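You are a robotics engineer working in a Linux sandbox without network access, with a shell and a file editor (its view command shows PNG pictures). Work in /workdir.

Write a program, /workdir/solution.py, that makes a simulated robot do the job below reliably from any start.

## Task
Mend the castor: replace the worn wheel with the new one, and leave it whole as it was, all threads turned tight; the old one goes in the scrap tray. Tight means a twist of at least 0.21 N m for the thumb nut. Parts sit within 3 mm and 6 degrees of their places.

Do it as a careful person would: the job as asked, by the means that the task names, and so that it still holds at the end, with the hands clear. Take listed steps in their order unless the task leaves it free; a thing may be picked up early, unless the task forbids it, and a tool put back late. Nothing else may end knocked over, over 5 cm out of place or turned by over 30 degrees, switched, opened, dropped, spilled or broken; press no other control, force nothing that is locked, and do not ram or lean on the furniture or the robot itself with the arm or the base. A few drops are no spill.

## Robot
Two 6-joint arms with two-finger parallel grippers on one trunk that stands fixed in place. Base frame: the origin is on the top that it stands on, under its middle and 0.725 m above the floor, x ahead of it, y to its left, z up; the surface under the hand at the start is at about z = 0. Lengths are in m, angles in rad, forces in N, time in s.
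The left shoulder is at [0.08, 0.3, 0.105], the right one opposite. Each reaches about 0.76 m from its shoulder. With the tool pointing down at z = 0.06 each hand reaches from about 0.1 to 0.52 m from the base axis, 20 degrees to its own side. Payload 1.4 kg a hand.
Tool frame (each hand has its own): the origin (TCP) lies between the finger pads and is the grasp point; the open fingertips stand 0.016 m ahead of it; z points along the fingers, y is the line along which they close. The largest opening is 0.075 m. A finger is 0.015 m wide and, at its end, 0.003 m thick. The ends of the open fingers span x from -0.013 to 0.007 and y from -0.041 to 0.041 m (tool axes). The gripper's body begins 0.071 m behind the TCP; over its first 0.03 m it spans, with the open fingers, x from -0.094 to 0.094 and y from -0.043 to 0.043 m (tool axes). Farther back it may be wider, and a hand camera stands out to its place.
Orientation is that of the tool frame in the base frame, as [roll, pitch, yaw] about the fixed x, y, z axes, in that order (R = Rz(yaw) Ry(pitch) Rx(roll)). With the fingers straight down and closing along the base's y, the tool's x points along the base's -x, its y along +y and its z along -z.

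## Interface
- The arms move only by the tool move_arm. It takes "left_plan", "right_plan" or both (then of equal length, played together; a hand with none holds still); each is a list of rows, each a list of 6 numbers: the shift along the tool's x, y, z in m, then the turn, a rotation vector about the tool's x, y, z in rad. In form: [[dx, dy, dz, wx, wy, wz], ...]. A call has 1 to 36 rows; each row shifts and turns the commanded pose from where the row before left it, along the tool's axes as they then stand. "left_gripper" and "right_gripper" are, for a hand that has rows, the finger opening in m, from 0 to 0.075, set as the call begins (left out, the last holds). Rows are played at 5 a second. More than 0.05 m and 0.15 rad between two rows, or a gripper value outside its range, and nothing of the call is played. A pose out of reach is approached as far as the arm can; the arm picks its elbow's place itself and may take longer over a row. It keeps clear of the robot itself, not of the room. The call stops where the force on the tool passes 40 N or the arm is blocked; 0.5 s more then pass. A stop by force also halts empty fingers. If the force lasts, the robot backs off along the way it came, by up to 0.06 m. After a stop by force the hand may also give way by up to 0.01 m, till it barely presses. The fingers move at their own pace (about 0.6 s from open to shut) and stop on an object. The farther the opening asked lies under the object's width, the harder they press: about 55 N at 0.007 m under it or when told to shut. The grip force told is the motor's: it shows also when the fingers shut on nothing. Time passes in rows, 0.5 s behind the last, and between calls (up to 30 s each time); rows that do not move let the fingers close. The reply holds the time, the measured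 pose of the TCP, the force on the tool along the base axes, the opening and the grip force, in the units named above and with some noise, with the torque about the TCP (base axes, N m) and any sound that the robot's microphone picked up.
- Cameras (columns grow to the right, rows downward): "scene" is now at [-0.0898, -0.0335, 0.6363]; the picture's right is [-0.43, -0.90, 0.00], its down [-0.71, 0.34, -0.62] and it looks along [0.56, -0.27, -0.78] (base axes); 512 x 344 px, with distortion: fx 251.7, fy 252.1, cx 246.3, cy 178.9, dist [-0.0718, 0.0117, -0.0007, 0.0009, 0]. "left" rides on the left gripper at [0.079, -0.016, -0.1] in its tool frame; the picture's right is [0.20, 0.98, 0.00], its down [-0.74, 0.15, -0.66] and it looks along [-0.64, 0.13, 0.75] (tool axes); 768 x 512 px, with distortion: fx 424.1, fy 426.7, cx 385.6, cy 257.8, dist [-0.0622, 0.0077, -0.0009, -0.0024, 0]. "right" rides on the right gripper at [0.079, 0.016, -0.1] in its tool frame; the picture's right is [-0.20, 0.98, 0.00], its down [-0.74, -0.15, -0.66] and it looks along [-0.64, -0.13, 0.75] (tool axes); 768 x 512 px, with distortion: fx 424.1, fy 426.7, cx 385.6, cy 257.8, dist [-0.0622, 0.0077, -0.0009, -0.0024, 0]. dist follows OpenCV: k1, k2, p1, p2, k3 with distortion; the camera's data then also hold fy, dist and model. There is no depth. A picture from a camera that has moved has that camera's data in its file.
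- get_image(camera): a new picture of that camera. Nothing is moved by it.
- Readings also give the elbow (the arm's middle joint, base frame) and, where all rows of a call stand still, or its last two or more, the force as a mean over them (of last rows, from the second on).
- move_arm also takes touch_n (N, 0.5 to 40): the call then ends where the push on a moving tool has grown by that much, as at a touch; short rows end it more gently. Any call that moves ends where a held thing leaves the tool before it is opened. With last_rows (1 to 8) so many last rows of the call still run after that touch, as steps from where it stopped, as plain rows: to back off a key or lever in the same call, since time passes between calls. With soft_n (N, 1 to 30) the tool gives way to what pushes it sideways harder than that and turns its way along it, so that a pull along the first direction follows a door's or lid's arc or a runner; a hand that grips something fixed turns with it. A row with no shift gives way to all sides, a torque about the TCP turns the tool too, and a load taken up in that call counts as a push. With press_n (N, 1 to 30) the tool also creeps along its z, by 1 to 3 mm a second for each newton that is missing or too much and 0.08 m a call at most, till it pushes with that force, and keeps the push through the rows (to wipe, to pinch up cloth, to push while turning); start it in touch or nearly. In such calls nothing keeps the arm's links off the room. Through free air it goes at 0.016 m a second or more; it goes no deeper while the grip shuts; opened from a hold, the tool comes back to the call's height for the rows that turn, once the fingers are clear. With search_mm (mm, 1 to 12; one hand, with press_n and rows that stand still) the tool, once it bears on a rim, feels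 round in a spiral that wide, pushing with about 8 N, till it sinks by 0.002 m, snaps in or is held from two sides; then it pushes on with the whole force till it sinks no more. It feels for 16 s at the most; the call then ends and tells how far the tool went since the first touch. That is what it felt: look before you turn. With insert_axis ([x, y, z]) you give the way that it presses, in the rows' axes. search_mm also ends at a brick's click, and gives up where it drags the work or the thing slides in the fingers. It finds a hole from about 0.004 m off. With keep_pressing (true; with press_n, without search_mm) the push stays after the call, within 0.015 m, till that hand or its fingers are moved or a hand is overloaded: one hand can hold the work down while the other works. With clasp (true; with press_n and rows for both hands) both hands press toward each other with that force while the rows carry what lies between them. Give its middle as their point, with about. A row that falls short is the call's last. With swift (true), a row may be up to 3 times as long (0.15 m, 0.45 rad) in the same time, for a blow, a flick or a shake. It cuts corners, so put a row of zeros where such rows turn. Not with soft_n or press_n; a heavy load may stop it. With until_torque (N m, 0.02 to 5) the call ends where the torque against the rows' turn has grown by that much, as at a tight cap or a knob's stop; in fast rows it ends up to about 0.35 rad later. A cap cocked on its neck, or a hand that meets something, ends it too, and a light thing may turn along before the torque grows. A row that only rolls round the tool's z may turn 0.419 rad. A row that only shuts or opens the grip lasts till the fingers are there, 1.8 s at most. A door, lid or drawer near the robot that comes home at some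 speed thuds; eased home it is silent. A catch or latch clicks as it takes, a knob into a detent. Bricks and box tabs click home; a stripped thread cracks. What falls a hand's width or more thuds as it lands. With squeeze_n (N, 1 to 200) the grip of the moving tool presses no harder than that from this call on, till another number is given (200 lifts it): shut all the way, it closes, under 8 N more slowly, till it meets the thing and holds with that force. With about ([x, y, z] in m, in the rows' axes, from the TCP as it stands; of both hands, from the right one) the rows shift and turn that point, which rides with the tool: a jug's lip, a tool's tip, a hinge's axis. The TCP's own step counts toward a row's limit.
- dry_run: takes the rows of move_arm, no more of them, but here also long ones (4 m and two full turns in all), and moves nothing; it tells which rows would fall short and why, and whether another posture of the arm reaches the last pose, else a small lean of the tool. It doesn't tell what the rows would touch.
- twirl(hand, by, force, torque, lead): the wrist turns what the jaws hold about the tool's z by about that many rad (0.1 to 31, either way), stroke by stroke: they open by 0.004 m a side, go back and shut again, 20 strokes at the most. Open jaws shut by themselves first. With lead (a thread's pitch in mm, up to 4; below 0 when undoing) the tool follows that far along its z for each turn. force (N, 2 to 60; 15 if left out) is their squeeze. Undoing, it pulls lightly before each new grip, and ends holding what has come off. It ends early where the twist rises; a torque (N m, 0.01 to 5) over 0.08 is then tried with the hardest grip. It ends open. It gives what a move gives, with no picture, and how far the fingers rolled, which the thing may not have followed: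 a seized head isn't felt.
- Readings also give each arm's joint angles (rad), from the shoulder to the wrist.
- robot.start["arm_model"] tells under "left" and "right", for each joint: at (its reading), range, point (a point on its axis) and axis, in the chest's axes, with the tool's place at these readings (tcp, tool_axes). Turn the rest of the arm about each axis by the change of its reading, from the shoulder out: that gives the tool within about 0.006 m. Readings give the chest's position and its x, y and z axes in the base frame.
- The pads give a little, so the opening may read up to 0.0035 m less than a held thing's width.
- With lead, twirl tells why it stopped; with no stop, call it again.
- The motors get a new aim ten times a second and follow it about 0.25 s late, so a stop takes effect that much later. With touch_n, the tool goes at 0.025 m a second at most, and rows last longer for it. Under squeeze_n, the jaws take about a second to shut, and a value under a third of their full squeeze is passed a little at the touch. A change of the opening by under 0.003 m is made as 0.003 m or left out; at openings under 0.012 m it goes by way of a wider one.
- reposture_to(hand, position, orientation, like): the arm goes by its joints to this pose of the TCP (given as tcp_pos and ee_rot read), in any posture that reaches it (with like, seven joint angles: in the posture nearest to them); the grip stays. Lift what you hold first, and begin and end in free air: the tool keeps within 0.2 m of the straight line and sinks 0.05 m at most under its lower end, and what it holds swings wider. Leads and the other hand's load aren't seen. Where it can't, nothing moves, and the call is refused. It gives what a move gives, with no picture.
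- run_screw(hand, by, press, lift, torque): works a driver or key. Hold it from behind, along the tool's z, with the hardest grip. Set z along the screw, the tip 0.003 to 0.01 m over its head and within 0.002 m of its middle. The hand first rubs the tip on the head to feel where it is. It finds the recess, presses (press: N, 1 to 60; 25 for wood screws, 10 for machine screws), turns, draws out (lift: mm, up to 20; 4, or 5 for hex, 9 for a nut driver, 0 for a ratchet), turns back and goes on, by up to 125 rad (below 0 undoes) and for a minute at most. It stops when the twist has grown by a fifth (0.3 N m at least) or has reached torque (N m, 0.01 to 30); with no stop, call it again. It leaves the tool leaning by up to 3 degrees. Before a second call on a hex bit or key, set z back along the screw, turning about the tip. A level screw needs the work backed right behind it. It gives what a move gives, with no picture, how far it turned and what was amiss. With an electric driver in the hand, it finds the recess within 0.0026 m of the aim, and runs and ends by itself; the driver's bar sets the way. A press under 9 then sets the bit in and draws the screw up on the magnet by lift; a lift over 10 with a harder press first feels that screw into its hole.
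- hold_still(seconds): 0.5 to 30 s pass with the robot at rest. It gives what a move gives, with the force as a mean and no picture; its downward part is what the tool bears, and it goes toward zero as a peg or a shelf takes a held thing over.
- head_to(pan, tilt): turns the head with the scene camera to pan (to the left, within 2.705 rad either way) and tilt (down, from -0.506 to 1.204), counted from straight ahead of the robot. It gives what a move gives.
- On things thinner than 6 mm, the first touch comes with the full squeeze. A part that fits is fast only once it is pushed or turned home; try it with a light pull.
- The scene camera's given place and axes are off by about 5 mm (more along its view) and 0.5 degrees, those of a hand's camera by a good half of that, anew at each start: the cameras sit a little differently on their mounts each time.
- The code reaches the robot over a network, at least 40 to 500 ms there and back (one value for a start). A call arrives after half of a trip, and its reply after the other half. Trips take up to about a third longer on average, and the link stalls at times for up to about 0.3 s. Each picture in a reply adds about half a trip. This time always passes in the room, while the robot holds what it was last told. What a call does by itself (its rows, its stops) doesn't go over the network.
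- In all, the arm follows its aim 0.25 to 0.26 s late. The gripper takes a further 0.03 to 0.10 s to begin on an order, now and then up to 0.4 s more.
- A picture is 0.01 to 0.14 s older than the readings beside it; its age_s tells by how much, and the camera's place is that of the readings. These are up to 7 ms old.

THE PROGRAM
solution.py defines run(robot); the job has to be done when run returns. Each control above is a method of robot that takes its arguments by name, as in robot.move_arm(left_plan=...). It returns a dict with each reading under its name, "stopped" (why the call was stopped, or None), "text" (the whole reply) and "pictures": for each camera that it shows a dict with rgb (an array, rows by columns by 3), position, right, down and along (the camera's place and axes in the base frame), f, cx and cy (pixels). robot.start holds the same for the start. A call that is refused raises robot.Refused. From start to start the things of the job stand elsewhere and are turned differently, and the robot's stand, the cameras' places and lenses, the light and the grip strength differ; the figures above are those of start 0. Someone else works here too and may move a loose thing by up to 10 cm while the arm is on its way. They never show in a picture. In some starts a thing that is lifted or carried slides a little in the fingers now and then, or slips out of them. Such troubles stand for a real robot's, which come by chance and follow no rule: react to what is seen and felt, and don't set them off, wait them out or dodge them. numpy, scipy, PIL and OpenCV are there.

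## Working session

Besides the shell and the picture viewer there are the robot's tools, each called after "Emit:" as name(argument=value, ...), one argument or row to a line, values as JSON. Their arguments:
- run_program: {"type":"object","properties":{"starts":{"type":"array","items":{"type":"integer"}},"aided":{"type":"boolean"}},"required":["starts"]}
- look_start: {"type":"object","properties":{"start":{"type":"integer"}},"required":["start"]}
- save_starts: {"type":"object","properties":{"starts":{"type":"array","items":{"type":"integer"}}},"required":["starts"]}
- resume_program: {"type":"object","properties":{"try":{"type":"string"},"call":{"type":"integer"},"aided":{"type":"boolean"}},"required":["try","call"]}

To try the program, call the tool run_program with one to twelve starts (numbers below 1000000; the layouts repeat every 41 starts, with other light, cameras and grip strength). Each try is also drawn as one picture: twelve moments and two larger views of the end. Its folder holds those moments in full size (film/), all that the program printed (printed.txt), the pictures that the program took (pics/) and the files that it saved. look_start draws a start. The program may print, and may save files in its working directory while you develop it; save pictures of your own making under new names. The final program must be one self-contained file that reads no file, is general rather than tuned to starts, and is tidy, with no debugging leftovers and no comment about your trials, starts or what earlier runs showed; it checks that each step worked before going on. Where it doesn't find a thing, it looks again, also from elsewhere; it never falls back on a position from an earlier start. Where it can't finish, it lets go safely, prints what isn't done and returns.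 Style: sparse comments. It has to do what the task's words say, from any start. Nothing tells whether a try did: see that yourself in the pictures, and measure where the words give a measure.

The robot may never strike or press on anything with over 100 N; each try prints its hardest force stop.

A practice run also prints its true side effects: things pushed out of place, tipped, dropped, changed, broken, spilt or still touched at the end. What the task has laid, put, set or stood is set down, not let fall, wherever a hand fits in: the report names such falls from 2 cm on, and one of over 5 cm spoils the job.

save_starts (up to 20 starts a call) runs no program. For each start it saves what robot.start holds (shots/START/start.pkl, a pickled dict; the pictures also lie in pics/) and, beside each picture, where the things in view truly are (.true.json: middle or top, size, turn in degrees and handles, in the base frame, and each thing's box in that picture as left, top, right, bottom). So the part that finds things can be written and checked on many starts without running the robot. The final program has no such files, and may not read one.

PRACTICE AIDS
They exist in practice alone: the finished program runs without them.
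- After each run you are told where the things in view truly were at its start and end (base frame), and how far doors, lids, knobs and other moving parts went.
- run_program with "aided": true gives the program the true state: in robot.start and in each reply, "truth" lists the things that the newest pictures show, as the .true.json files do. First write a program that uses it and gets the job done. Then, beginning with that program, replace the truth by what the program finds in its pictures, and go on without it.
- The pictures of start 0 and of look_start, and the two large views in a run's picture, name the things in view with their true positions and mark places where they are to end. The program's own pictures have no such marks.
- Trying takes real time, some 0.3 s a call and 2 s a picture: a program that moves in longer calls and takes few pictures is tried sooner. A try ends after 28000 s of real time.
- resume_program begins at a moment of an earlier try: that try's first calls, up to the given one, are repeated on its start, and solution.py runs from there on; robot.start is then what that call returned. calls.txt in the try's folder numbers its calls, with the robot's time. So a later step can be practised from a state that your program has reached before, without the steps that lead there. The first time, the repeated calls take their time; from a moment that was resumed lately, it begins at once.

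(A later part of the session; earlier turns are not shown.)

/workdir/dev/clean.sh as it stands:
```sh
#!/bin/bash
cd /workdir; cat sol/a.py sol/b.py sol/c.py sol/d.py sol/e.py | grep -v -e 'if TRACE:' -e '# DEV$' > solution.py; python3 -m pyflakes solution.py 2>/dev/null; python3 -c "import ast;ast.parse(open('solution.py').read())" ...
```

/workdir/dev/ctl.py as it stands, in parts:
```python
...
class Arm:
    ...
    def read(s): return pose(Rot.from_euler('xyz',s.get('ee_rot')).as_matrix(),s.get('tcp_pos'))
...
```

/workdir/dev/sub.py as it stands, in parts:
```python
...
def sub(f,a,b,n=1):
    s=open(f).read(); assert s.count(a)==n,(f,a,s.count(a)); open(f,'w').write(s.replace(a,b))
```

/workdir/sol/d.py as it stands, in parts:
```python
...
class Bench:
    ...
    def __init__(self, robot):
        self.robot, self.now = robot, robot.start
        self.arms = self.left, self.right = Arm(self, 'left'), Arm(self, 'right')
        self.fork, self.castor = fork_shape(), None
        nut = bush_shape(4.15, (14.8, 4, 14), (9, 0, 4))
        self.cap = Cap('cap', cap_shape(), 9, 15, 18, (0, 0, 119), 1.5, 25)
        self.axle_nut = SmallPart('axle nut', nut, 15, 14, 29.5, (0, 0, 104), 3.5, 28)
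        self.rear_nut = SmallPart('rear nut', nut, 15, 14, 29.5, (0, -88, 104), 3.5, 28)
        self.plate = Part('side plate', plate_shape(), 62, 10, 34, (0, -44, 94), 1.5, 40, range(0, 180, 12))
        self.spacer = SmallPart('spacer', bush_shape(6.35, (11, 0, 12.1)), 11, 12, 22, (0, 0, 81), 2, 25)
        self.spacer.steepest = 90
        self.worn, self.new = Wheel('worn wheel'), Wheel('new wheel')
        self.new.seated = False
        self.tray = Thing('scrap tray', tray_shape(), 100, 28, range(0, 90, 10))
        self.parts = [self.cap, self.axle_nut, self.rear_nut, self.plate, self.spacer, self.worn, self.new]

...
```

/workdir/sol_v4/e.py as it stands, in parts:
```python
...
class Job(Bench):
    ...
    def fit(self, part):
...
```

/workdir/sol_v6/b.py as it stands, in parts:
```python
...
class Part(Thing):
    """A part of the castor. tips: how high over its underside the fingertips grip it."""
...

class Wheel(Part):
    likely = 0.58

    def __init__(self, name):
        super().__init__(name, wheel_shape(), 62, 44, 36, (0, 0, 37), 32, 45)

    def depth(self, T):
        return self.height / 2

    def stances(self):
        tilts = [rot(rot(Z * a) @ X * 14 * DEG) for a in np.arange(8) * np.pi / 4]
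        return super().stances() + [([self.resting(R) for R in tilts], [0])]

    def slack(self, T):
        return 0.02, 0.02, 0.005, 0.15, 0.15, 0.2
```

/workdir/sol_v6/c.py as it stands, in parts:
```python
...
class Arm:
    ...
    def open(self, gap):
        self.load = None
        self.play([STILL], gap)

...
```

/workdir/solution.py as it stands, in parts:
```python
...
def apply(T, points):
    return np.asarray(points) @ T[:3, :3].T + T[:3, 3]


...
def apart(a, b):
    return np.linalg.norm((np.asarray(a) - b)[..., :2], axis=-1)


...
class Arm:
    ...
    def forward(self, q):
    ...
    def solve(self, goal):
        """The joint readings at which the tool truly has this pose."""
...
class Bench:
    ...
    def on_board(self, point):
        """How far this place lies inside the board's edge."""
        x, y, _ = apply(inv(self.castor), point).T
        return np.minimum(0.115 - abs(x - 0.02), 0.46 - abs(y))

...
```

```bash
cd /workdir && sed -n 1,330p sol/e.py
```

```text
# ---------------------------------------------------------------- the job

HIGH = 0.148
SWING = 105
CLIMB = 0.00125 * 2 * SWING / 360
THREAD = 0.0072
TIGHT = 0.45
YAWS = 0, 30, -30, 60, -60, 72, -72, 90, -90
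LEANS = -34 * DEG, 39 * DEG


def left_over(offset):
    """The roll that a part keeps when the hand leans as far as it may to set it upright."""
    needed = np.arctan2(offset[2, 1], -offset[2, 2])
    return np.clip(needed, *LEANS) - needed


class Job(Bench):
    def __init__(self, robot):
        super().__init__(robot)
        self.nuts = self.rear_nut, self.axle_nut
        self.busy = None
        self.blocked, self.failed = [], []
        self.steps = [(self.remove, p) for p in (self.cap, self.axle_nut, self.rear_nut, self.plate, self.spacer)]
        self.steps += [(self.scrap, self.worn)] + [(self.gather, p) for p in (self.spacer, *self.nuts, self.cap)]
        self.steps += [(self.install, p) for p in (self.new, self.spacer, self.plate, *self.nuts, self.cap)]
        self.steps += [(self.check, self.worn)]

    # ---- moving about

    def raised(self, arm, T):
        """This pose, high enough for the hand and its load to pass over the castor."""
        hang = 0.016
        if arm.load:
            hang = arm.load.tips + 0.016 + 0.15 * arm.load.radius
        return arm.leaning(moved(T, Z * max(0, HIGH + hang - T[2, 3])))

    def travel(self, arm, goal, gap=None):
        if self.busy not in (None, arm):
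            self.rest(self.busy)
        self.busy, arm.descent, here = arm, [], arm.at()
        if apart(here[:3, 3], goal[:3, 3]) > 0.025 or np.linalg.norm(log((inv(here) @ goal)[:3, :3])) > 0.6:
            top = self.raised(arm, here)
            if top[2, 3] > here[2, 3] + 0.004:
                low = moved(here, Z * min(0.03, top[2, 3] - here[2, 3]))
                arm.must(arm.go(arm.leaning(low), top, step=0.025))
            if here[:3, 2] @ goal[:3, 2] < np.cos(45 * DEG):
                arm.must(arm.go(arm.overlook(top[:3, 3], 0.01)))
            arm.must(arm.go(self.raised(arm, goal), gap=gap))
        arm.must(arm.go(goal, step=0.02, gap=gap))

    def rest(self, arm):
        shoulder = arm.pivots[0]
        self.busy = arm
        self.travel(arm, arm.overlook(shoulder * [1, 1.15, 0] + 0.16 * X, 0.17))
        self.busy = None

    def clear(self, arm, T, part, margin):
        """Whether hand and wrist keep off the robot, the leaflet, the board's edge and all things."""
        hand, wrist = hand_points(part.gap), apply(T, [(-0.043, 0, -z) for z in (0.12, 0.16, 0.2, 0.24)])
        points, as_read = apply(T, hand), apply(arm.forward(arm.solve(T))[0], hand)
        return (apart(points, 0).min() > 0.064 + np.clip(margin, -0.003, 0.007)
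                and all(apart(wrist, a.pivots[0]).min() > 0.17 for a in self.arms if a is not arm)
                and not self.assembly().holds(self.castor, wrist, 0.05)
                and all(apart(as_read, a.pivots[0]).min() > 0.076 + 2 * np.clip(margin, -0.003, 0.007)
                        for a in self.arms)
                and (apply(inv(self.castor), points) @ [1, 0, -0.36]).max() < 0.145
                and (self.on_board(apply(T, PADS)) > 0 or (self.on_board(points[points[:, 2] < 0.007]) < -margin).all())
                and not any(shape.holds(place, points, margin) for shape, place in self.obstacles(part)))

    # ---- finding

    def survey(self):
        for arm in self.arms:
            pic = Picture(self.robot.start['pictures'][arm.name])
            for _ in range(3):
                if self.measure_mount(arm, pic):
                    break
                self.rest(arm)
                pic = self.picture(arm.name)
            else:
                raise Trouble(f'the {arm.name} camera does not show the fingers')
        for arm in self.arms:
            self.rest(arm)
        for pan, down in ((0, 1.0), (-0.4, 1.0), (0.4, 1.0), (0, 0.7)):
            self.now = self.robot.head_to(pan=pan, tilt=down)
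            view = self.measure_castor(self.picture('scene'))
            if view:
                break
        else:
            raise Trouble('the castor was not found')
        self.search(view, self.new)
        self.search(view, self.tray)
        for arm, thing in ((self.left, self.new), (self.right, self.tray)):
            hidden = arm.at()[:3, 3]
            self.calibrate(arm)
            self.find(thing, hidden)

    def calibrate(self, arm):
        target = apply(self.castor, (0, -0.03, 0.08))
        target -= 0.03 * unit((target - arm.pivots[0]) * [1, 1, 0])
        good = 0
        for yaw, distance in ((0, 0.14), (-50, 0.12), (50, 0.12), (0, 0.11), (-25, 0.15), (25, 0.15)):
            self.travel(arm, arm.overlook(target, distance if good else max(distance, 0.14), yaw * DEG))
            self.look(arm)
            good += arm.fit.score > 0.5
            if good == 3:
                return
        raise Trouble(f'the {arm.name} camera does not show the castor')

    def inspect(self, point, yaw=0):
        """A view of this place on the table, from the nearer hand."""
        arm = next((a for a in self.arms if a.load), None)
        arm = arm or min(self.arms, key=lambda a: apart(a.pivots[0], point))
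        out = (point - arm.pivots[0]) * [1, 1, 0]
        target = arm.pivots[0] * [1, 1, 0] + unit(out) * np.clip(np.linalg.norm(out) - 0.03, 0.16, 0.45)
        self.travel(arm, self.raised(arm, arm.overlook(target, 0.18, yaw * DEG)))
        return self.look(arm)

    def seek(self, thing, hint=None):
        """Look for a thing where it was last seen, then all over the bench. Tells whether it was found."""
        if thing.pose is not None or hint is None:
            hint = (self.castor if thing.pose is None else thing.pose)[:3, 3]
        views = [(apply(self.castor, (x, y, 0)), yaw) for x, yaw in ((0.04, 0), (-0.13, 0), (-0.08, 80), (-0.08, -80))
                 for y in np.linspace(-0.42, 0.42, 4 if yaw else 7)]
        views = sorted((v for v in views if apart(v[0], 0) > 0.15), key=lambda v: apart(v[0], hint) + abs(v[1]) / 1e3)
        for place, yaw in [(hint, 0)] * (thing.pose is not None) + views:
            view = self.inspect(place, yaw)
            if thing.pose is not None and self.locate(view, thing) > thing.certain:
                return True
            if self.search(view, thing) > thing.likely:
                if self.locate(self.inspect(thing.pose[:3, 3], yaw), thing) > thing.certain:
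                    return True
            thing.pose = None
        return False

    def find(self, thing, hint=None):
        if not self.seek(thing, hint):
            raise Lost(f'the {thing.name} was not found')

    def follow(self, arm, part):
        """Look at a lying part again. False if it had to be searched for."""
        view = self.look(arm)
        if self.locate(view, part):
            return True
        if self.search(view, part) < part.certain:
            self.find(part)
        return False

    # ---- planning

    def seat(self, part, z=None):
        """The part's pose on its stud."""
        return self.castor @ pose(p=[*part.seat[:2], part.seat[2] + part.proud if z is None else z])

    def serves(self, arm, part, P, offset, rise, margin, spare=0.03):
        """Whether the hand fits around the part at P and can lift it from there."""
        G = P @ inv(offset)
        if any(apart(G[:3, 3], F[:3, 3]) < 0.012 and np.abs(G - F).max() < 0.12 for F in self.failed):
            return False
        return arm.reaches(G, moved(G, Z * rise), margin=spare) and self.clear(arm, G, part, margin)

    def facing(self, arm, part, P, offset, rise, margin, spare=0.03, yaws=YAWS):
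        """P, turned about its own axis as far as the part's symmetry lets it, to suit the hand. Else None."""
        ahead = arm.azimuth(P[:3, 3]) - bearing(P[:3, 1])
        turns = ahead + np.array(yaws) * DEG
        if part is self.plate:
            turns = sorted((0, np.pi), key=lambda turn: abs(wrap(turn - ahead)))
        poses = (P @ pose(rot(Z * turn)) for turn in turns)
        return next((Q for Q in poses if self.serves(arm, part, Q, offset, rise, margin, spare)), None)

    def on_stud(self, arm, part, offset, spare):
        rise = part.free + 0.004 - part.seat[2] - part.proud
        return self.facing(arm, part, self.seat(part), offset, rise, -0.004, spare, [0])

    def in_tray(self, arm, offset):
        return self.facing(arm, self.worn, pose(p=self.tray.pose[:3, 3] + Z * 0.004), offset, 0.04, 0)

    def room(self, part, P, margin):
        """Whether the part can lie level and free at P."""
        points = apply(P, part.shape.edges[::4, :3])
        inside = self.on_board(points)
        return ((inside.min() > 0.012 or inside.max() < -0.02)
                and apart(points, self.tray.pose[:3, 3]).min() > self.tray.radius
                and all(apart(P[:3, 3], place) > 0.08 for place in self.blocked)
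                and not any(shape.holds(place, points, margin) for shape, place in self.obstacles(part)))

    def elbow_room(self, point):
        """How far a place is from being too near the robot to work at."""
        return min(apart(point, 0) - 0.13, *(apart(point, a.pivots[0]) - 0.19 for a in self.arms))

    def parking(self, arm, part, offset):
        """A free place near the castor for a part that is held so, with room to right it. Else None."""
        spots = [self.ground(apply(self.castor, (x, y, 0))) for x in np.arange(-0.2, 0.1, 0.018)
                 for y in np.arange(-0.42, 0.43, 0.02)]
        spots = [p for p in spots if self.elbow_room(p) > 0 and apart(p, arm.pivots[0]) < 0.52]
        home, yaws, stance, grips = self.seat(part)[:3, 3], YAWS[:5], np.eye(4), [offset]
        if part.lean is not None:
            yaws, stance = YAWS, part.resting(rot(X * left_over(offset)))
            grips += [part.hold_askew(stance, lean) for lean in LEANS]
        spots.sort(key=lambda p: apart(p, home) + 0.3 * apart(p, arm.pivots[0])
                   - 4 * min(self.elbow_room(p), 0.04 + 1.5 * part.radius))
        for spot in spots:
            for yaw in yaws:
                Q = standing(spot, arm.azimuth(spot) + yaw * DEG) @ stance
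                if self.room(part, Q, 0.025) and all(self.serves(arm, part, Q, g, 0.04, 0.014) for g in grips):
                    return Q

    def plan(self, part):
        """The arm, grip and pose to take a part by: with the least lean that serves both ends of its way.

        Failing that, a lying part is taken in any way, to be put down and gripped anew."""
        start, crowded, part.lean = self.seat(part) if part.seated else part.pose, [], None
        if not part.seated and part.askew(start):
            return self.plan_righting(part)
        demands = [(True, 0.007, 0.14), (True, 0.007, 0.04), (True, 0.002, 0.04), (False, 0.007, 0),
                   (False, 0.002, 0), (True, -0.002, 0.04), (False, -0.002, 0)]
        for direct, margin, spare in demands:
            for lean in np.arange(0, 40, 3) * DEG:
                for arm in sorted(self.arms, key=lambda a: apart(a.pivots[0], start[:3, 3])):
                    offset = part.hold(lean)
                    on_stud = self.on_stud(arm, part, offset, spare)
                    end = self.in_tray(arm, offset) if part is self.worn else on_stud
                    if arm in crowded or direct and end is None:
                        continue
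                    Q = on_stud if part.seated else self.facing(arm, part, start, offset, 0.035, margin)
                    if Q is None:
                        continue
                    to_park = not direct or part.seated and part is not self.worn
                    if to_park and self.parking(arm, part, offset) is None:
                        crowded.append(arm)
                    else:
                        return arm, offset, Q
        raise Trouble(f'no hand can get at the {part.name}')

    def plan_righting(self, part):
        """A grip on a part that lies askew, leaning against the way that it has to be turned."""
        P, grips, crowded = part.pose, [], []
        for arm in self.arms:
            turns = np.array([0, np.pi]) - np.arctan2(P[2, 0], P[2, 1])
            if tilt(P) < 15 * DEG:
                turns = np.arange(12) * np.pi / 6
            for turn, lean in product(turns, np.linspace(*LEANS, 13)):
                Q = P @ pose(rot(Z * turn))
                yaw = wrap(bearing(Q[:3, 0]) + np.pi / 2 - arm.azimuth(Q[:3, 3]))
                cost = abs(left_over(part.hold_askew(Q, lean))) + 0.3 * abs(lean) + 0.03 * abs(yaw)
                grips.append((cost + 0.3 * apart(arm.pivots[0], Q[:3, 3]), arm, Q, lean))
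        for margin, (_, arm, Q, lean) in product((0.005, 0, -0.002), sorted(grips, key=lambda g: g[0])):
            offset, part.lean = part.hold_askew(Q, lean), lean
            if crowded.count(arm) < 2 and self.serves(arm, part, Q, offset, 0.035, margin, 0.08):
                if self.parking(arm, part, offset) is not None:
                    return arm, offset, Q
                crowded.append(arm)
        raise Trouble(f'no hand can get at the {part.name}')

    # ---- handling

    def alike(self, part, P, Q):
        """P, turned about its own axis as near to Q as the part's symmetry lets it."""
        turn = bearing((inv(P) @ Q)[:3, 0])
        return P @ pose(rot(Z * (np.round(turn / np.pi) * np.pi if part is self.plate else turn)))

    def unmoved(self, part, Q):
        return apart(Q[:3, 3], part.pose[:3, 3]) < 0.012 and Q[:3, 2] @ part.pose[:3, 2] > np.cos(20 * DEG)

    def pick(self, part):
        """Take hold of a part, on its stud or on the table."""
        self.failed = []
        if not part.seated and part.pose is None:
            self.find(part)
        for _ in range(8):
            arm, offset, Q = self.plan(part)
            self.travel(arm, arm.leaning(moved(Q @ inv(offset), Z * part.hover(Q))), part.gap)
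            for rise in (0.006, 0) if part.seated else (0.006, 0, None):
                if part.seated:
                    self.look(arm)
                elif self.follow(arm, part) and self.unmoved(part, Q):
                    Q = self.alike(part, part.pose, Q)
                    offset = offset if part.lean is None else part.hold_askew(Q, part.lean)
                else:
                    break
                if rise is not None and not arm.settle(moved(Q @ inv(offset), Z * rise), 0.001 + rise / 4):
                    self.failed.append(Q @ inv(offset))
                    break
            else:
                if not part.seated:
                    arm.grip(part, 6)
                if arm.grip(part, part.squeeze, -0.0002):
                    arm.load, part.pose, part.lifted, self.failed = part, None, False, []
                    part.offset = part.gripped = inv(arm.at()) @ Q
                    return arm
                arm.open(part.gap)
            if self.busy is arm:
                self.lift(arm, part.hover(Q))
        raise Trouble(f'the {part.name} could not be gripped')

    def lift(self, arm, height):
        start = arm.at()
        rises = np.linspace(0, height, int(abs(height) / 0.012) + 2)[1:]
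        arm.go(*(arm.leaning(moved(start, Z * rise)) for rise in rises), step=0.005)

    def pull_off(self, arm):
        """Lift the held part off its stud. Tells whether it came off."""
        part = arm.load
        for _ in range(2):
            self.lift(arm, part.free + 0.012 - arm.holding()[2, 3])
            if arm.holding()[2, 3] > part.free + 0.003:
                part.proud = 0
                return True
        return False

    def take(self, part):
        """Pick a part up, and off its stud if it is on it."""
        arm = self.pick(part)
        seated, part.seated = part.seated, False
        self.look(arm)
        part.lifted = True
        if not seated:
            self.lift(arm, 0.02)
        elif not self.pull_off(arm):
            raise Trouble(f'the {part.name} does not come off')
        return arm

    def lower(self, arm, P, low, step, steer=True):
        """Lower the held part along the upright through P. False if it bears before it is at low."""
        top = arm.holding()[2, 3]
        for z in np.linspace(top, low, max(1, round((top - low) / step)) + 1)[1:]:
            goal = arm.leaning(moved(P, Z * (z - P[2, 3])) @ inv(arm.load.offset))
            lag = (arm.aim - arm.reading())[:3, 3] + 0.3 * (arm.at() - goal)[:3, 3]
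            stop = arm.go(moved(goal, steer * np.clip(lag, -0.005, 0.005) * [1, 1, 0]), step=0.004)
```

```bash
cd /workdir && sed -n 330,650p sol/e.py; cat dev/t45.py
```

```text
            stop = arm.go(moved(goal, steer * np.clip(lag, -0.005, 0.005) * [1, 1, 0]), step=0.004)
            arm.descent.append(((arm.at() - goal)[2, 3], arm.sense('wrist_force')[2]))
            behind, push = arm.descent[-1] - np.median(arm.descent, axis=0)
            if TRACE: print('     z %.1f' % (z * 1e3), rel(self, arm.holding()[:3, 3]), arm.sense('wrist_force'), mm((arm.aim - arm.reading())[:3, 3]))
            if stop or behind > 0.006 or behind > 0.002 and push > 7:
                return False
        return True

    def let_go(self, arm):
        part = arm.load
        arm.go(moved(arm.at(), -0.0005 * Z))
        arm.open(part.gap)
        self.lift(arm, part.hover(arm.at() @ part.offset))

    def set_down(self, arm, Q, hover=0.018):
        part = arm.load
        if Q is None:
            raise Trouble(f'there is no room to put the {part.name} down')
        self.blocked.append(Q[:3, 3])
        self.travel(arm, arm.leaning(moved(Q, Z * hover) @ inv(part.offset)))
        self.look(arm)
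        self.lower(arm, Q, Q[2, 3] - 0.016, 0.0025)
        if arm.holding()[2, 3] > Q[2, 3] + 0.009:
            raise Trouble(f'the {part.name} came down on something')
        self.blocked.pop()
        part.pose = moved(Q, (arm.holding() - Q)[:3, 3] * [1, 1, 0])
        self.let_go(arm)
        self.follow(arm, part)

    def park(self, arm):
        self.set_down(arm, self.parking(arm, arm.load, arm.load.offset))

    def sidle(self, arm, P):
        """Look at the castor with the held wheel beside the axle, where it does not hide it."""
        out = (P[:3, 3] - arm.pivots[0]) * [1, 1, 0]
        beside = twist(np.r_[0, 0, 0, Z * 0.1 / np.linalg.norm(out)], arm.pivots[0]) @ moved(P, -0.04 * unit(out))
        arm.allow_for_sag()
        for z in (HIGH, 0.105):
            self.travel(arm, arm.leaning(moved(beside, Z * (z - P[2, 3])) @ inv(arm.load.offset)))
            self.look(arm)

    def thread_on(self, arm, low):
        """Bring the held part over its stud and lower it till it bears at this height.

        Where it bears too early, it is lifted and tried at the likeliest spot that is left."""
        part = arm.load
        P = self.on_stud(arm, part, part.offset, -0.01)
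        if P is None:
            raise Trouble(f'the {part.name} sits badly in the fingers')
        if isinstance(part, Wheel):
            self.sidle(arm, P)
        self.travel(arm, arm.leaning(moved(P, Z * (part.free + 0.015 - P[2, 3])) @ inv(part.offset)))
        self.look(arm)
        self.lower(arm, P, part.free + 0.004, 0.002)
        stages = [(part.free - 0.004, 0.0018, True), (part.entry + 0.005, 0.004, True),
                  (max(part.entry - 0.008, low - 0.002), 0.0018, True),
                  (low + 0.005, 0.006, False), (low - 0.012, 0.002, False)]
        spots = np.array([(x, y, 0) for x, y in product(np.linspace(-0.006, 0.006, 49), repeat=2)])
        odds, drift = (1 + (apart(spots, 0) / 0.002) ** 2) ** -2, 0
        for attempt in range(14):
            if attempt % 5 == 0:
                self.look(arm)
            spot = spots[odds.argmax()]
            Q = moved(P, spot - drift)
            for z, step, steer in stages:
                if z < arm.holding()[2, 3] - 0.001 and not self.lower(arm, Q, z, step, steer):
                    break
            borne = arm.holding()[:3, 3] - P[:3, 3] * [1, 1, 0]
            if borne[2] < low + 0.003:
                return
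            catch = 0.0025 if borne[2] > part.entry + 0.015 else 0.001
            odds = odds * (1 - 0.95 * np.exp(-(apart(spots, borne) / catch) ** 4))
            drift = np.clip(drift + 0.4 * (borne - spot) * [1, 1, 0], -0.0015, 0.0015)
            self.lift(arm, 0.012)
            self.lower(arm, moved(P, spots[odds.argmax()] - drift), borne[2] + 0.006, 0.002)
        raise Trouble(f'the {part.name} does not go on')

    def push_home(self, arm):
        """Press the held cap down on the axle till it snaps on."""
        P, rest = self.on_stud(arm, self.cap, self.cap.offset, -1), np.median(arm.descent, axis=0)[1]
        for z in np.arange(arm.holding()[2, 3] - 0.003, 0.085, -0.0015):
            stop = arm.go(arm.leaning(moved(P, Z * (z - P[2, 3])) @ inv(self.cap.offset)))
            if TRACE: print('     push %.1f' % (z * 1e3), rel(self, arm.holding()[:3, 3]), arm.sense('wrist_force'))
            pressed = arm.sense('wrist_force')[2] > min(rest + (16 if arm.snapped else 30), 36)
            if stop or pressed or apart(arm.holding()[:3, 3], P[:3, 3]) > 0.004:
                break
        if not arm.snapped:
            raise Trouble('the cap did not snap on')

    def standing_proud(self, arm, part):
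        """By how much a part stands over its seat. None if it is not seen on its stud."""
        view, fits = self.look(arm), []
        screens = self.screens(view, part)
        for z in np.arange(part.seat[2], part.free, 0.004):
            fits.append(refine(view.pic, part.shape, view.T @ self.seat(part, z), screens, part.middle,
                               [0.0005, 0.0005, 0.004, 0.01, 0.01, 0.01], axes=view.T[:3, :3], widest=4))
        fit = max(fits, key=lambda f: f.merit)
        part.fit = fit  # DEV
        if fit.score > 0.45:
            return (inv(view.T) @ fit.pose)[2, 3] - part.seat[2]

    def confirm(self, arm, part, proud, tolerance):
        seen = self.standing_proud(arm, part)
        if seen is None or not -0.004 < seen - proud < tolerance:
            raise Trouble(f'the {part.name} is not in its place')

    # ---- threads

    def nut_grip(self, arm, nut, z, yaw):
        point = self.seat(nut, z)[:3, 3]
        return arm.leaning(standing(point, arm.azimuth(point) + yaw * DEG) @ inv(nut.hold(0)))

    def swing(self, arm, nut, end, pace, climb=0.0, **options):
        """Turn the hand about the nut's stud to this yaw, by pace a row, in degrees."""
        start = wrap(heading_of(arm.at()) - arm.azimuth(arm.at()[:3, 3])) / DEG
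        z, shares = self.seat(nut)[2, 3], np.linspace(0, 1, int(abs(end - start) / pace) + 2)[1:]
        path = [self.nut_grip(arm, nut, z + climb * k, start + (end - start) * k) for k in shares]
        if pace > 8:
            return arm.go(*path, turn=0.44, swift=True, **options)
        return arm.go(*path, turn=0.149, **options)

    def straddle(self, nut):
        """Bring the nearer hand down around a nut."""
        P = self.seat(nut)
        arm = min(self.arms, key=lambda a: apart(a.pivots[0], P[:3, 3]))
        self.travel(arm, self.nut_grip(arm, nut, P[2, 3] + 0.025, 0), nut.gap)
        for rise in (0.006, 0):
            self.look(arm)
            if not arm.settle(self.nut_grip(arm, nut, P[2, 3] + rise, 0), 0.001 + rise / 4):
                raise Trouble(f'the hand does not get down around the {nut.name}')
        return arm

    def regrip(self, arm, nut, yaw, squeeze):
        """Turn the open hand back and grip the nut; higher up, if the fingertips catch the plate."""
        for _ in range(3):
            arm.must(self.swing(arm, nut, yaw, 21))
            if arm.grip(nut, squeeze, 0.0003):
                return
            arm.open(nut.width + 0.012)
            nut.proud += 0.0015
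        raise Trouble(f'the fingers missed the {nut.name}')

    def unscrew(self, nut):
        arm = self.straddle(nut)
        for stroke in range(20):
            self.regrip(arm, nut, -SWING, 45 if nut.proud < 2 * CLIMB else nut.squeeze)
            arm.must(self.swing(arm, nut, SWING, 15 if stroke else 8, CLIMB))
            nut.proud, free = min(nut.proud + CLIMB, THREAD), False
            if nut.proud >= THREAD:
                before = arm.at()[2, 3]
                arm.go(self.nut_grip(arm, nut, self.seat(nut)[2, 3] + 0.005, SWING), step=0.002)
                free = arm.at()[2, 3] - before > 0.0025
                if TRACE: state(arm, 'test %d %.1f' % (stroke, (arm.at()[2, 3] - before) * 1e3))
                arm.go(self.nut_grip(arm, nut, self.seat(nut)[2, 3], SWING), step=0.002)
            arm.open(nut.width + 0.012)
            if free:
                self.swing(arm, nut, 0, 21)
                return
        raise Trouble(f'the {nut.name} does not come loose')

    def screw(self, nut):
        arm = self.straddle(nut)
        for stroke in range(20):
            self.regrip(arm, nut, SWING, nut.squeeze)
            press = 0.002 if stroke < 2 else 0
            nut.proud -= press
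            snug = self.swing(arm, nut, -SWING, 8, -CLIMB, until_torque=0.2)
            nut.proud = max(0, nut.proud + press - CLIMB)
            arm.open(nut.width + 0.012)
            if snug and self.tighten(arm, nut):
                nut.proud = 0
                self.swing(arm, nut, 0, 21)
                self.lift(arm, 0.025)
                return self.confirm(arm, nut, 0, 0.0015)
        raise Trouble(f'the {nut.name} does not get tight')

    def tighten(self, arm, nut):
        self.regrip(arm, nut, 45, 50)
        stop = self.swing(arm, nut, -45, 2.6, until_torque=TIGHT)
        if TRACE: state(arm, 'tight yaw %.1f' % yaw(arm))
        arm.open(nut.width + 0.012)
        return bool(stop) and 'torque' in stop

    # ---- the steps

    def remove(self, part):
        if part in self.nuts and part.seated:
            self.unscrew(part)
        if part.seated or part.pose is not None and part.foot(part.pose)[2] > 0.018:
            self.park(self.take(part))

    def gather(self, part):
        """Fetch a part that has fallen where the new wheel would cover it."""
        if part.pose is None:
            self.find(part)
        if apart(part.pose[:3, 3], self.castor[:3, 3]) < 0.08:
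            self.park(self.take(part))

    def scrapped(self):
        P = self.worn.pose
        return P is not None and apart(P[:3, 3], self.tray.pose[:3, 3]) < 0.03 and tilt(P) < 7 * DEG

    def scrap(self, wheel):
        self.find(self.tray)
        if not self.scrapped():
            arm = self.take(wheel)
            self.set_down(arm, self.in_tray(arm, wheel.offset), 0.035)
        if not self.scrapped():
            raise Trouble('the worn wheel does not lie in the scrap tray')

    def check(self, wheel):
        self.find(wheel)
        self.scrap(wheel)

    def mount(self, arm):
        part = arm.load
        proud = THREAD if part in self.nuts else 0
        arm.snapped = False
        self.thread_on(arm, part.seat[2] + (0.002 if part is self.cap else proud))
        if part is self.cap:
            self.push_home(arm)
        part.seated, part.proud = True, proud
        self.let_go(arm)
        self.confirm(arm, part, proud, 0.002)

    def take_upright(self, part):
        """Take a part; put it down and grip it anew till the grip serves for putting it on."""
        for _ in range(6):
            arm = self.take(part)
            if part.lean is None and self.on_stud(arm, part, part.offset, -0.01) is not None:
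                return arm
            self.park(arm)
        raise Trouble(f'no good grip on the {part.name} was found')

    def install(self, part):
        if not part.seated or part is self.cap or part.proud > 0.002 + THREAD * (part in self.nuts):
            self.mount(self.take_upright(part))
        if part in self.nuts:
            self.screw(part)

    # ---- when something goes wrong

    def put_aside(self, arm):
        """Park the held part, or leave it on its stud if it sticks there."""
        part, P = arm.load, arm.holding()
        if apart(P[:3, 3], self.seat(part)[:3, 3]) < 0.008 and P[2, 3] < part.free and not self.pull_off(arm):
            part.seated, part.proud = True, max(0, arm.holding()[2, 3] - part.seat[2])
            return self.let_go(arm)
        part.seated, part.proud = False, 0
        self.look(arm)
        if part is self.worn and not self.new.seated and self.on_stud(arm, part, part.offset, 0) is not None:
            self.mount(arm)
        else:
            self.park(arm)

    def recover(self, part):
        """Get back to an empty hand and a known place of the part."""
        arm = self.busy or self.right
        if arm.load and not arm.lost():
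            try:
                return self.put_aside(arm)
            except Slipped as trouble:
                print(f'{trouble}.')
        if arm.load:
            part.pose = standing(self.ground(arm.holding()[:3, 3]), heading_of(arm.at()))
        arm.open(max(part.gap, arm.sense('finger_gap')))
        self.lift(arm, 0.03)
        point = self.seat(part, 0.11)[:3, 3]
        self.travel(arm, self.raised(arm, arm.overlook(point, 0.07)))
        part.seated = False
        proud = self.standing_proud(arm, part)
        if proud is not None and not self.taken_by_other(part):
            part.seated, part.proud, part.pose = True, max(0, proud), None
        else:
            part.proud = 0
            self.seek(part)

    def taken_by_other(self, part):
        return any(p.seated and p is not part and (p.seat == part.seat).all() for p in self.parts)

    def persist(self, step, part):
        failures = 0
        while failures < 8:
            try:
                if failures:
                    self.recover(part)
                return step(part)
            except (Trouble, self.robot.Refused) as trouble:
                print(f'Trying again: {trouble}.')
                failures += 4 if isinstance(trouble, Lost) else 1
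        raise Trouble(f'the {part.name} failed too often')

    def mend(self):
        self.survey()
        while self.steps:
            self.persist(*self.steps[0])
            del self.steps[0]

    def withdraw(self):
        for arm in self.arms:
            try:
                if arm.load and not arm.lost():
                    self.put_aside(arm)
                elif self.busy is arm:
                    arm.open(0.075)
                self.rest(arm)
            except (Trouble, self.robot.Refused) as trouble:
                print(f'The {arm.name} arm stays where it is: {trouble}.')


def run(robot):
    job = Job(robot)
    try:
        job.mend()
        print('The castor has its new wheel, and the worn one is in the scrap tray.')
    except (Trouble, robot.Refused) as trouble:
        left = ', '.join(f'{step.__name__} the {part.name}' for step, part in job.steps)
        print(f'Stopped: {trouble}. Not done: {left}.')
    job.withdraw()
import sys,re; sys.path.insert(0,'/workdir/dev')
from w import *
tr=[];fa=[]
for s in sys.argv[1:]:
    key='51_'+s; k=0; n=0; looks=[]
    for l in open(rundir(key)+'/log.txt'):
        m=re.match(r'L(\d+) .*tcp \[(.*?)\]',l)
        if m: k=m[1]; looks.append((k,float(m[2].split()[2]),'|' in l))
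        if 'loc   side plate 0' in l:
            d,pic,scr=dump(key,k)
            if J.plate.pose is not None and J.locate(View(pic,d['T'],scr),J.plate): f=J.plate.fit; tr.append('%.2f/%.2f/%d'%(f.score,f.least,f.hits))
    for k,z,held in looks[3:60:5]:
        d,pic,scr=dump(key,k); P=J.plate.pose; v=View(pic,d['T'],scr)
        if J.plate.seated or P is None: continue
        if J.search(v,J.plate):
            f=J.plate.fit; ok=apart(J.plate.pose[:3,3],P[:3,3])<.015; (tr if ok else fa).append('%s%.2f/%.2f/%d'%('S' if ok else s+'L'+k+':',f.score,f.least,f.hits))
    for k,z,held in looks[3:7]+looks[-12::4]:
        d,pic,scr=dump(key,k); v=View(pic,d['T'],scr); J.plate.seated=False
        J.plate.pose=None; hide=(J.plate.shape,v.T@J.castor@pose(p=J.plate.seat),.003); v.screens=v.screens+[hide]
        if J.search(v,J.plate): f=J.plate.fit; fa.append('%sL%s:%.2f/%.2f/%d'%(s,k,f.score,f.least,f.hits))
print('TRUE',*tr); print('FALSE',*fa)
```

```bash
cd /workdir/dev && cat sub.py && cat > /tmp/p.py <<'EOF'
import sys; sys.path.insert(0,'/workdir/dev')
from sub import *
sub(B,'''class Wheel(Part):
    likely = 0.58
''','''class Plate(Part):
    likely, certain = 0.3, 0.4

    def rating(self, pic, fit):
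        return fit.least


class Wheel(Part):
    likely = 0.58
''') if 'class Wheel' in open(B).read() else None
EOF
grep -n "class Wheel" ../sol/*.py; cat hook.py
```

```text
A,B,C,D,E=('/workdir/sol/%s.py'%k for k in 'abcde'); H='/workdir/dev/hook.py'
def sub(f,a,b,n=1):
    s=open(f).read(); assert s.count(a)==n,(f,a,s.count(a)); open(f,'w').write(s.replace(a,b))
../sol/b.py:214:class Wheel(Part):


# ======== DEV ========
import pickle,sys,time
np.set_printoptions(suppress=True,linewidth=200)
_print=print; _log=open('log.txt','w')
def print(*a,**k):
    _print(*a,file=_log,flush=True)
    if str(a[0]).startswith(('Trying','Stopped','The ','@')): _print(*a)
def mm(v): return np.round(np.asarray(v)*1e3,1)+0.
def dg(v): return np.round(np.degrees(v),1)+0.
class D: limit=3000; n=0; truth=None; last=None; dump=True; calls=0
def _axle(j):
    for t in D.truth or []:
        if 'fork' in t['name']: D.ax=np.array([t['centre'][0],t['centre'][1]+.063,0])
    return getattr(D,'ax',j.castor[:3,3])
D.axle=_axle
def extra(now): return [l for l in now['text'].split('\n') if not l.startswith(('stopped','left_','right_','clock','chest','head pan','truth')) and 'joints allow' not in l and 'stops so far' not in l]
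def rel(j,p): return mm(np.asarray(p)-j.castor[:3,3])
def _picture(self,camera):
    if time.time()-D.t0>D.limit: raise SystemExit('dev time limit')
    r=self.robot.get_image(camera=camera); D.truth=r.get('truth'); D.last=r['pictures'][camera]; return Picture(D.last)
Job.picture=_picture
_look=Job.look
def look(self,arm,without=None):
    T0=arm.at(); v=_look(self,arm,without); T=arm.at(); f=arm.fit
    s='L%d %s t%.0f sc %.2f/%d inn %s %s tcp %s'%(D.n,arm.name[0],self.now['clock'],f.score,f.hits,mm((T-T0)[:3,3]),dg(np.linalg.norm(log(T[:3,:3]@T0[:3,:3].T))),rel(self,T[:3,3]))
    if arm.load: p=arm.load; P=T@p.offset; s+=' | %s %.2f/%d off %s at %s tilt %s'%(p.name,p.fit.score,p.fit.hits,mm(p.offset[:3,3]),rel(self,P[:3,3]),dg(P[:2,2]))
    print(s)
    if D.dump: pickle.dump(dict(pic=D.last,cam=arm.name,truth=D.truth,M=arm.mount,T=v.T,castor=self.castor,gap=float(arm.sense('finger_gap')),load=arm.load and (arm.load.name,arm.load.offset),parts={p.name:(p.seated,p.pose) for p in self.parts},seats={p.name:p.seat+Z*p.proud for p in self.parts},tray=self.tray.pose),open('p%03d.pkl'%D.n,'wb'))
    D.n+=1; return v
Job.look=look
_play=Arm.play
def play(self,rows,gap=None,**o):
    r=_play(self,rows,gap,**o); e=extra(self.job.now)
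    if r or e: print('   !',str(r)[:150],e)
    return r
Arm.play=play
def state(a,tag=''):
    j=a.job; T=a.at()
    print(tag,'t%.1f'%j.now['clock'],'tcp',rel(j,T[:3,3]),'part',rel(j,(T@a.load.offset)[:3,3]) if a.load else '','F',a.sense('wrist_force'),'Tq',a.sense('ft_torque'),'gap',a.sense('finger_gap'),'lag',mm((a.aim-a.reading())[:3,3]))
def show(j,*keys):
    for t in D.truth or []:
        if 'centre' in t and any(k in t['name'] for k in keys): print('     truth',t['name'],mm(np.array(t['centre'])-D.axle(j)),t.get('yaw'),t.get('tilt'))
def save(j,name):
    idx=lambda v:('@part',j.parts.index(v)) if isinstance(v,Part) else ('@arm',v.name) if isinstance(v,Arm) else v
    plain=lambda o:{k:idx(v) for k,v in o.__dict__.items() if not isinstance(v,(Shape,Fit,Job,View)) and k not in('robot','now','parts','arms','tray','nuts','descent','steps')}
    pickle.dump(dict(job=plain(j),left=plain(j.left),right=plain(j.right),parts=[plain(p) for p in j.parts+[j.tray]],n=D.n),open(name+'.state','wb')); print('SAVED',name,j.now['clock'])
def fresh(robot):
    st=robot.start; robot.start=dict(st,arm_model=pickle.load(open('/workdir/shots/0/start.pkl','rb'))['arm_model']); j=Job(robot); return j
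def restore(robot,f):
    j=fresh(robot); d=pickle.load(open(f,'rb')); D.n=d['n']
    back=lambda v:(j.parts[v[1]] if v[0]=='@part' else getattr(j,v[1])) if isinstance(v,tuple) and len(v)==2 and isinstance(v[0],str) and v[0][0]=='@' else v
    keep=('width','height','free','tips','squeeze','seat','entry','middle','gap','radius')
    for o,dd in [(j,d['job']),(j.left,d['left']),(j.right,d['right'])]+list(zip(j.parts+[j.tray],d['parts'])): o.__dict__.update({k:back(v) for k,v in dd.items() if k not in keep})
    return j

def _wrap(name,fmt):
    f=getattr(Job,name)
    def g(self,*a,**k):
        r=f(self,*a,**k)
        try: print(fmt(self,r,*a))
        except Exception as e: print('fmt',name,e)
        return r
    setattr(Job,name,g)
def _th(j,r,v,t): return '   %s %s'%(t.name,'NOT FOUND' if not r else '%.2f/%d at %s ax %s hd %s'%(r,t.fit.hits if t.fit else -1,rel(j,t.pose[:3,3]),np.round(t.pose[:3,2],2)+0.,dg(bearing(t.pose[:3,0])+np.pi/2)))
_wrap('locate',lambda j,r,v,t:'  loc'+_th(j,r,v,t)); _wrap('search',lambda j,r,v,t:'  search'+_th(j,r,v,t))
_wrap('plan',lambda j,r,p:'PLAN %s %s lean %s at %s yaw %s'%(p.name,r[0].name,dg(tilt(r[1])) if p.lean is None else 'RIGHTING %s roll %s left %s'%(dg(p.lean),dg(roll(r[2])),dg(left_over(r[1]))),rel(j,r[2][:3,3]),dg(wrap(bearing(r[2][:3,0])+np.pi/2-r[0].azimuth(r[2][:3,3])))))
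_wrap('parking',lambda j,r,a,*_:'PARK none' if r is None else 'PARK %s yaw %s'%(rel(j,r[:3,3]),dg(wrap(bearing(r[:3,0])+np.pi/2-a.azimuth(r[:3,3])))))
_wrap('lower',lambda j,r,a,*_:'  lower %s -> %s F %s'%(r,rel(j,a.holding()[:3,3]),a.sense('wrist_force')))
_wrap('lift',lambda j,r,a,*_:'  lift %s -> %s F %s'%(r,rel(j,(a.holding() if a.load else a.at())[:3,3]),a.sense('wrist_force')))
_wrap('pick',lambda j,r,p:'  picked gap %.1f off %s'%(r.sense('finger_gap')*1e3,mm(p.offset[:3,3])))
def yaw(a): T=a.at(); return dg(wrap(heading_of(T)-a.azimuth(T[:3,3])))
TRACE=False
_grip=Arm.grip
def grip(a,p,*s):
    r=_grip(a,p,*s)
    if not r: print('   GRIP gap',a.sense('finger_gap'))
    return r
Arm.grip=grip
_wrap('standing_proud',lambda j,r,a,p:'  proud %s %s %.2f/%d'%(p.name,None if r is None else mm(r),p.fit.score,p.fit.hits))
_persist=Job.persist
def persist(j,f,p):
    k=17-len(j.steps); print('STEP',k,f.__name__,p.name,'t%.0f'%j.now['clock'],'real %.0f'%(time.time()-D.t0),'cpu %.0f'%time.process_time()); save(j,'s%d'%k)
    _persist(j,f,p); show(j,p.name.split()[-1])
Job.persist=persist
D.t0=time.time()
_recover=Job.recover
def recover(j,p):
    print('RECOVER',p.name); save(j,'r%d'%D.n); show(j,p.name.split()[-1]); _recover(j,p); show(j,p.name.split()[-1])
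Job.recover=recover
def steps(j,first=0,last=17):
    j.steps=j.steps[first:]
    for k in range(first,last): j.persist(*j.steps[0]); del j.steps[0]
    save(j,'end')

def auto(robot,run):
    import glob
    c=robot.start['clock']; best=[]
    for f in glob.glob('/workdir/runs/%s_start*/log.txt'%run):
        for l in open(f):
            if l.startswith('SAVED'): _,n,t=l.split(); best.append((abs(float(t)-c),f[:-7]+n+'.state'))
    print('@ restore',min(best),c); return restore(robot,min(best)[1])
```

```bash
cd /workdir/dev && cat > /tmp/p.py <<'EOF'
import sys; sys.path.insert(0,'/workdir/dev')
from sub import *
sub(B,'''class Wheel(Part):
    likely = 0.58
''','''class Plate(Part):
    def rating(self, pic, fit):
        return min(fit.score, fit.least + 0.2)


class Wheel(Part):
    likely = 0.58
''') if 'class Wheel' in open(B).read() else None
sub(D,"self.plate = Part('side plate'","self.plate = Plate('side plate'")
EOF
python3 /tmp/p.py; grep -n "class Plate" ../sol/*.py; cat w.py | head -40; (time python3 t45.py 132 133 134 135 136 137) > /tmp/a1.txt 2>&1 & (python3 t45.py 138 139 140 141 142 143) > /tmp/a2.txt 2>&1; wait; cat /tmp/a1.txt /tmp/a2.txt
```

```text
../sol/b.py:214:class Plate(Part):
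# w.py run cols scale [box x0,y0,x1,y1|-] draw(0/1) idx...
import pickle,glob,sys
exec(''.join(open('/workdir/sol/%s.py'%k).read() for k in 'abcde'))
class R: start=pickle.load(open('/workdir/shots/0/start.pkl','rb')); Refused=KeyError
J=Job(R); BY={p.name:p for p in J.parts}
def draw(pic,items,screens=(),sc=1,box=None):
    im=cv2.resize(pic.rgb[:,:,::-1],None,fx=sc,fy=sc,interpolation=cv2.INTER_CUBIC if sc>=1 else cv2.INTER_AREA)
    for k,(sh,T) in enumerate(items):
        i=visible(pic,sh,T,[o for o in screens if o[0] is not sh]); P=sh.seen(T)[0][i]
        for u in (pic.project(P)+.5)*sc-.5: cv2.circle(im,tuple(np.round(u*8).astype(int)),6,[(0,255,255),(255,0,255),(255,255,0),(0,255,0)][min(k,3)],-1,cv2.LINE_AA,3)
    if pic.size[0]>600: im=im[::-1,::-1]
    else: im=cv2.copyMakeBorder(im,0,int(512*sc)-im.shape[0]+1,0,int(768*sc)-im.shape[1]+1,0)[:round(512*sc),:round(768*sc)]
    if box: im=im[int(box[1]*sc):int(box[3]*sc),int(box[0]*sc):int(box[2]*sc)]
    return im.copy()
def rundir(r):
    r=str(r).split('_'); return sorted(glob.glob('/workdir/runs/%03d_start%s'%(int(r[0]),r[1] if len(r)>1 else '*')))[0]
def dump(run,k):
    d=pickle.load(open('%s/p%03d.pkl'%(rundir(run),int(k)),'rb')); pic=Picture(d['pic']); scr=[]
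    for n,(s,T) in d['parts'].items(): BY[n].seated=s; BY[n].pose=T
    if d.get('M') is not None: scr=[(hand_shape(d['gap']),d['M'],.0015)]
    if d['load']: scr.append((BY[d['load'][0]].shape,d['M']@d['load'][1],.002))
    for n,v in d.get('seats',{}).items(): BY[n].seat=v
    J.tray.pose=d.get('tray'); J.castor=d['castor']; return d,pic,scr
if __name__=='__main__':
    run,cols,sc=sys.argv[1],int(sys.argv[2]),float(sys.argv[3]); box=None if sys.argv[4]=='-' else list(map(int,sys.argv[4].split(','))); ims=[]
    for k in sys.argv[6:]:
        d,pic,scr=dump(*(k.split(':') if ':' in k else (run,k))); items=[]
        if int(sys.argv[5]):
            items=[(J.assembly(),d['T']@d['castor'])]+[s[:2] for s in scr[1:]]+[(p.shape,d['T']@p.pose) for p in J.parts+[J.tray] if not p.seated and p.pose is not None and not(d['load'] and d['load'][0]==p.name)]
        im=draw(pic,items,scr,sc,box); cv2.putText(im,k,(3,16),0,.6,(0,255,255),2); ims.append(im)
    while len(ims)%cols: ims.append(ims[0]*0)
    cv2.imwrite('/workdir/pics/m.png',np.vstack([np.hstack(ims[k:k+cols]) for k in range(0,len(ims),cols)]))
TRUE 0.59/0.40/71 0.76/0.56/108 0.60/0.37/70 0.58/0.44/70 0.58/0.49/68 0.76/0.69/81 0.74/0.67/80 0.78/0.66/84 0.77/0.66/82 S0.93/0.77/99 0.85/0.62/91 0.86/0.63/93 0.82/0.59/93 0.79/0.59/95 0.77/0.73/90 0.78/0.73/90 0.74/0.70/85 0.70/0.63/80 0.76/0.55/109 0.79/0.72/91 0.73/0.66/85 0.71/0.64/82 S0.86/0.46/41 S0.87/0.46/45 0.69/0.63/88 0.68/0.62/90 0.72/0.66/91 0.71/0.63/88 S0.91/0.36/40 0.84/0.70/97 0.83/0.67/97 0.75/0.56/93 0.73/0.49/88
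FALSE 132L5:0.61/0.25/46 132L86:0.84/0.52/40 133L6:0.65/0.34/42 134L5:0.86/0.28/79 135L4:0.83/0.32/40 135L6:0.50/0.36/34

real	5m54.728s
user	5m43.070s
sys	0m4.220s
TRUE 0.76/0.65/80 0.77/0.66/81 0.64/0.47/71 0.73/0.56/77 0.85/0.66/89 0.84/0.67/93 0.84/0.63/93 0.80/0.59/88 0.83/0.62/92 0.84/0.60/98 0.82/0.60/97 0.79/0.56/92 0.75/0.64/90 0.71/0.57/82 0.72/0.57/87 0.72/0.56/87 0.73/0.67/78 0.72/0.53/77 0.71/0.62/75 0.69/0.52/75 0.86/0.66/94 0.85/0.69/98 0.85/0.69/98 0.84/0.65/95
FALSE 138L33:0.90/0.53/36 139L38:0.53/0.35/51 139L4:0.53/0.30/47 141L33:0.60/0.26/33 141L4:0.52/0.28/56 141L6:0.52/0.35/42 141L91:0.76/0.27/52 142L43:0.71/0.29/64 142L53:0.53/0.30/68 143L38:0.52/0.25/43 143L3:0.74/0.30/67
```

```bash
cd /workdir && dev/clean.sh; awk 'length>115{print FNR": "$0}' solution.py
```

```text
solution.py: 1112: 120
solution.py: 1168: 118
solution.py: 1170: 118
1687 solution.py
1112:                 and (self.on_board(apply(T, PADS)) > 0 or (self.on_board(points[points[:, 2] < 0.007]) < -margin).all())
1168:         views = [(apply(self.castor, (x, y, 0)), yaw) for x, yaw in ((0.04, 0), (-0.13, 0), (-0.08, 80), (-0.08, -80))
1170:         views = sorted((v for v in views if apart(v[0], 0) > 0.15), key=lambda v: apart(v[0], hint) + abs(v[1]) / 1e3)
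```

```bash
cd /workdir/dev && cat > /tmp/p.py <<'EOF'
import sys; sys.path.insert(0,'/workdir/dev')
from sub import *
sub(E,'''        points, as_read = apply(T, hand), apply(arm.forward(arm.solve(T))[0], hand)
''','''        points, as_read = apply(T, hand), apply(arm.forward(arm.solve(T))[0], hand)
        lowest = points[points[:, 2] < 0.007]
''')
sub(E,"(self.on_board(points[points[:, 2] < 0.007]) < -margin).all())","(self.on_board(lowest) < -margin).all())")
sub(E,'''        views = [(apply(self.castor, (x, y, 0)), yaw) for x, yaw in ((0.04, 0), (-0.13, 0), (-0.08, 80), (-0.08, -80))
                 for y in np.linspace(-0.42, 0.42, 4 if yaw else 7)]
        views = sorted((v for v in views if apart(v[0], 0) > 0.15), key=lambda v: apart(v[0], hint) + abs(v[1]) / 1e3)
''','''        rows = (0.04, 0, 7), (-0.13, 0, 7), (-0.08, 80, 4), (-0.08, -80, 4)
        views = [(apply(self.castor, (x, y, 0)), yaw) for x, yaw, n in rows for y in np.linspace(-0.42, 0.42, n)]
        views = [v for v in views if apart(v[0], 0) > 0.15]
        views.sort(key=lambda v: apart(v[0], hint) + abs(v[1]) / 1e3)
''')
EOF
python3 /tmp/p.py; cd ..; dev/clean.sh; cp -r sol sol_v7; cp solution.py solution_v7.py; grep -n "DEV\|TRACE" solution.py
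```

```text
1689 solution.py
```

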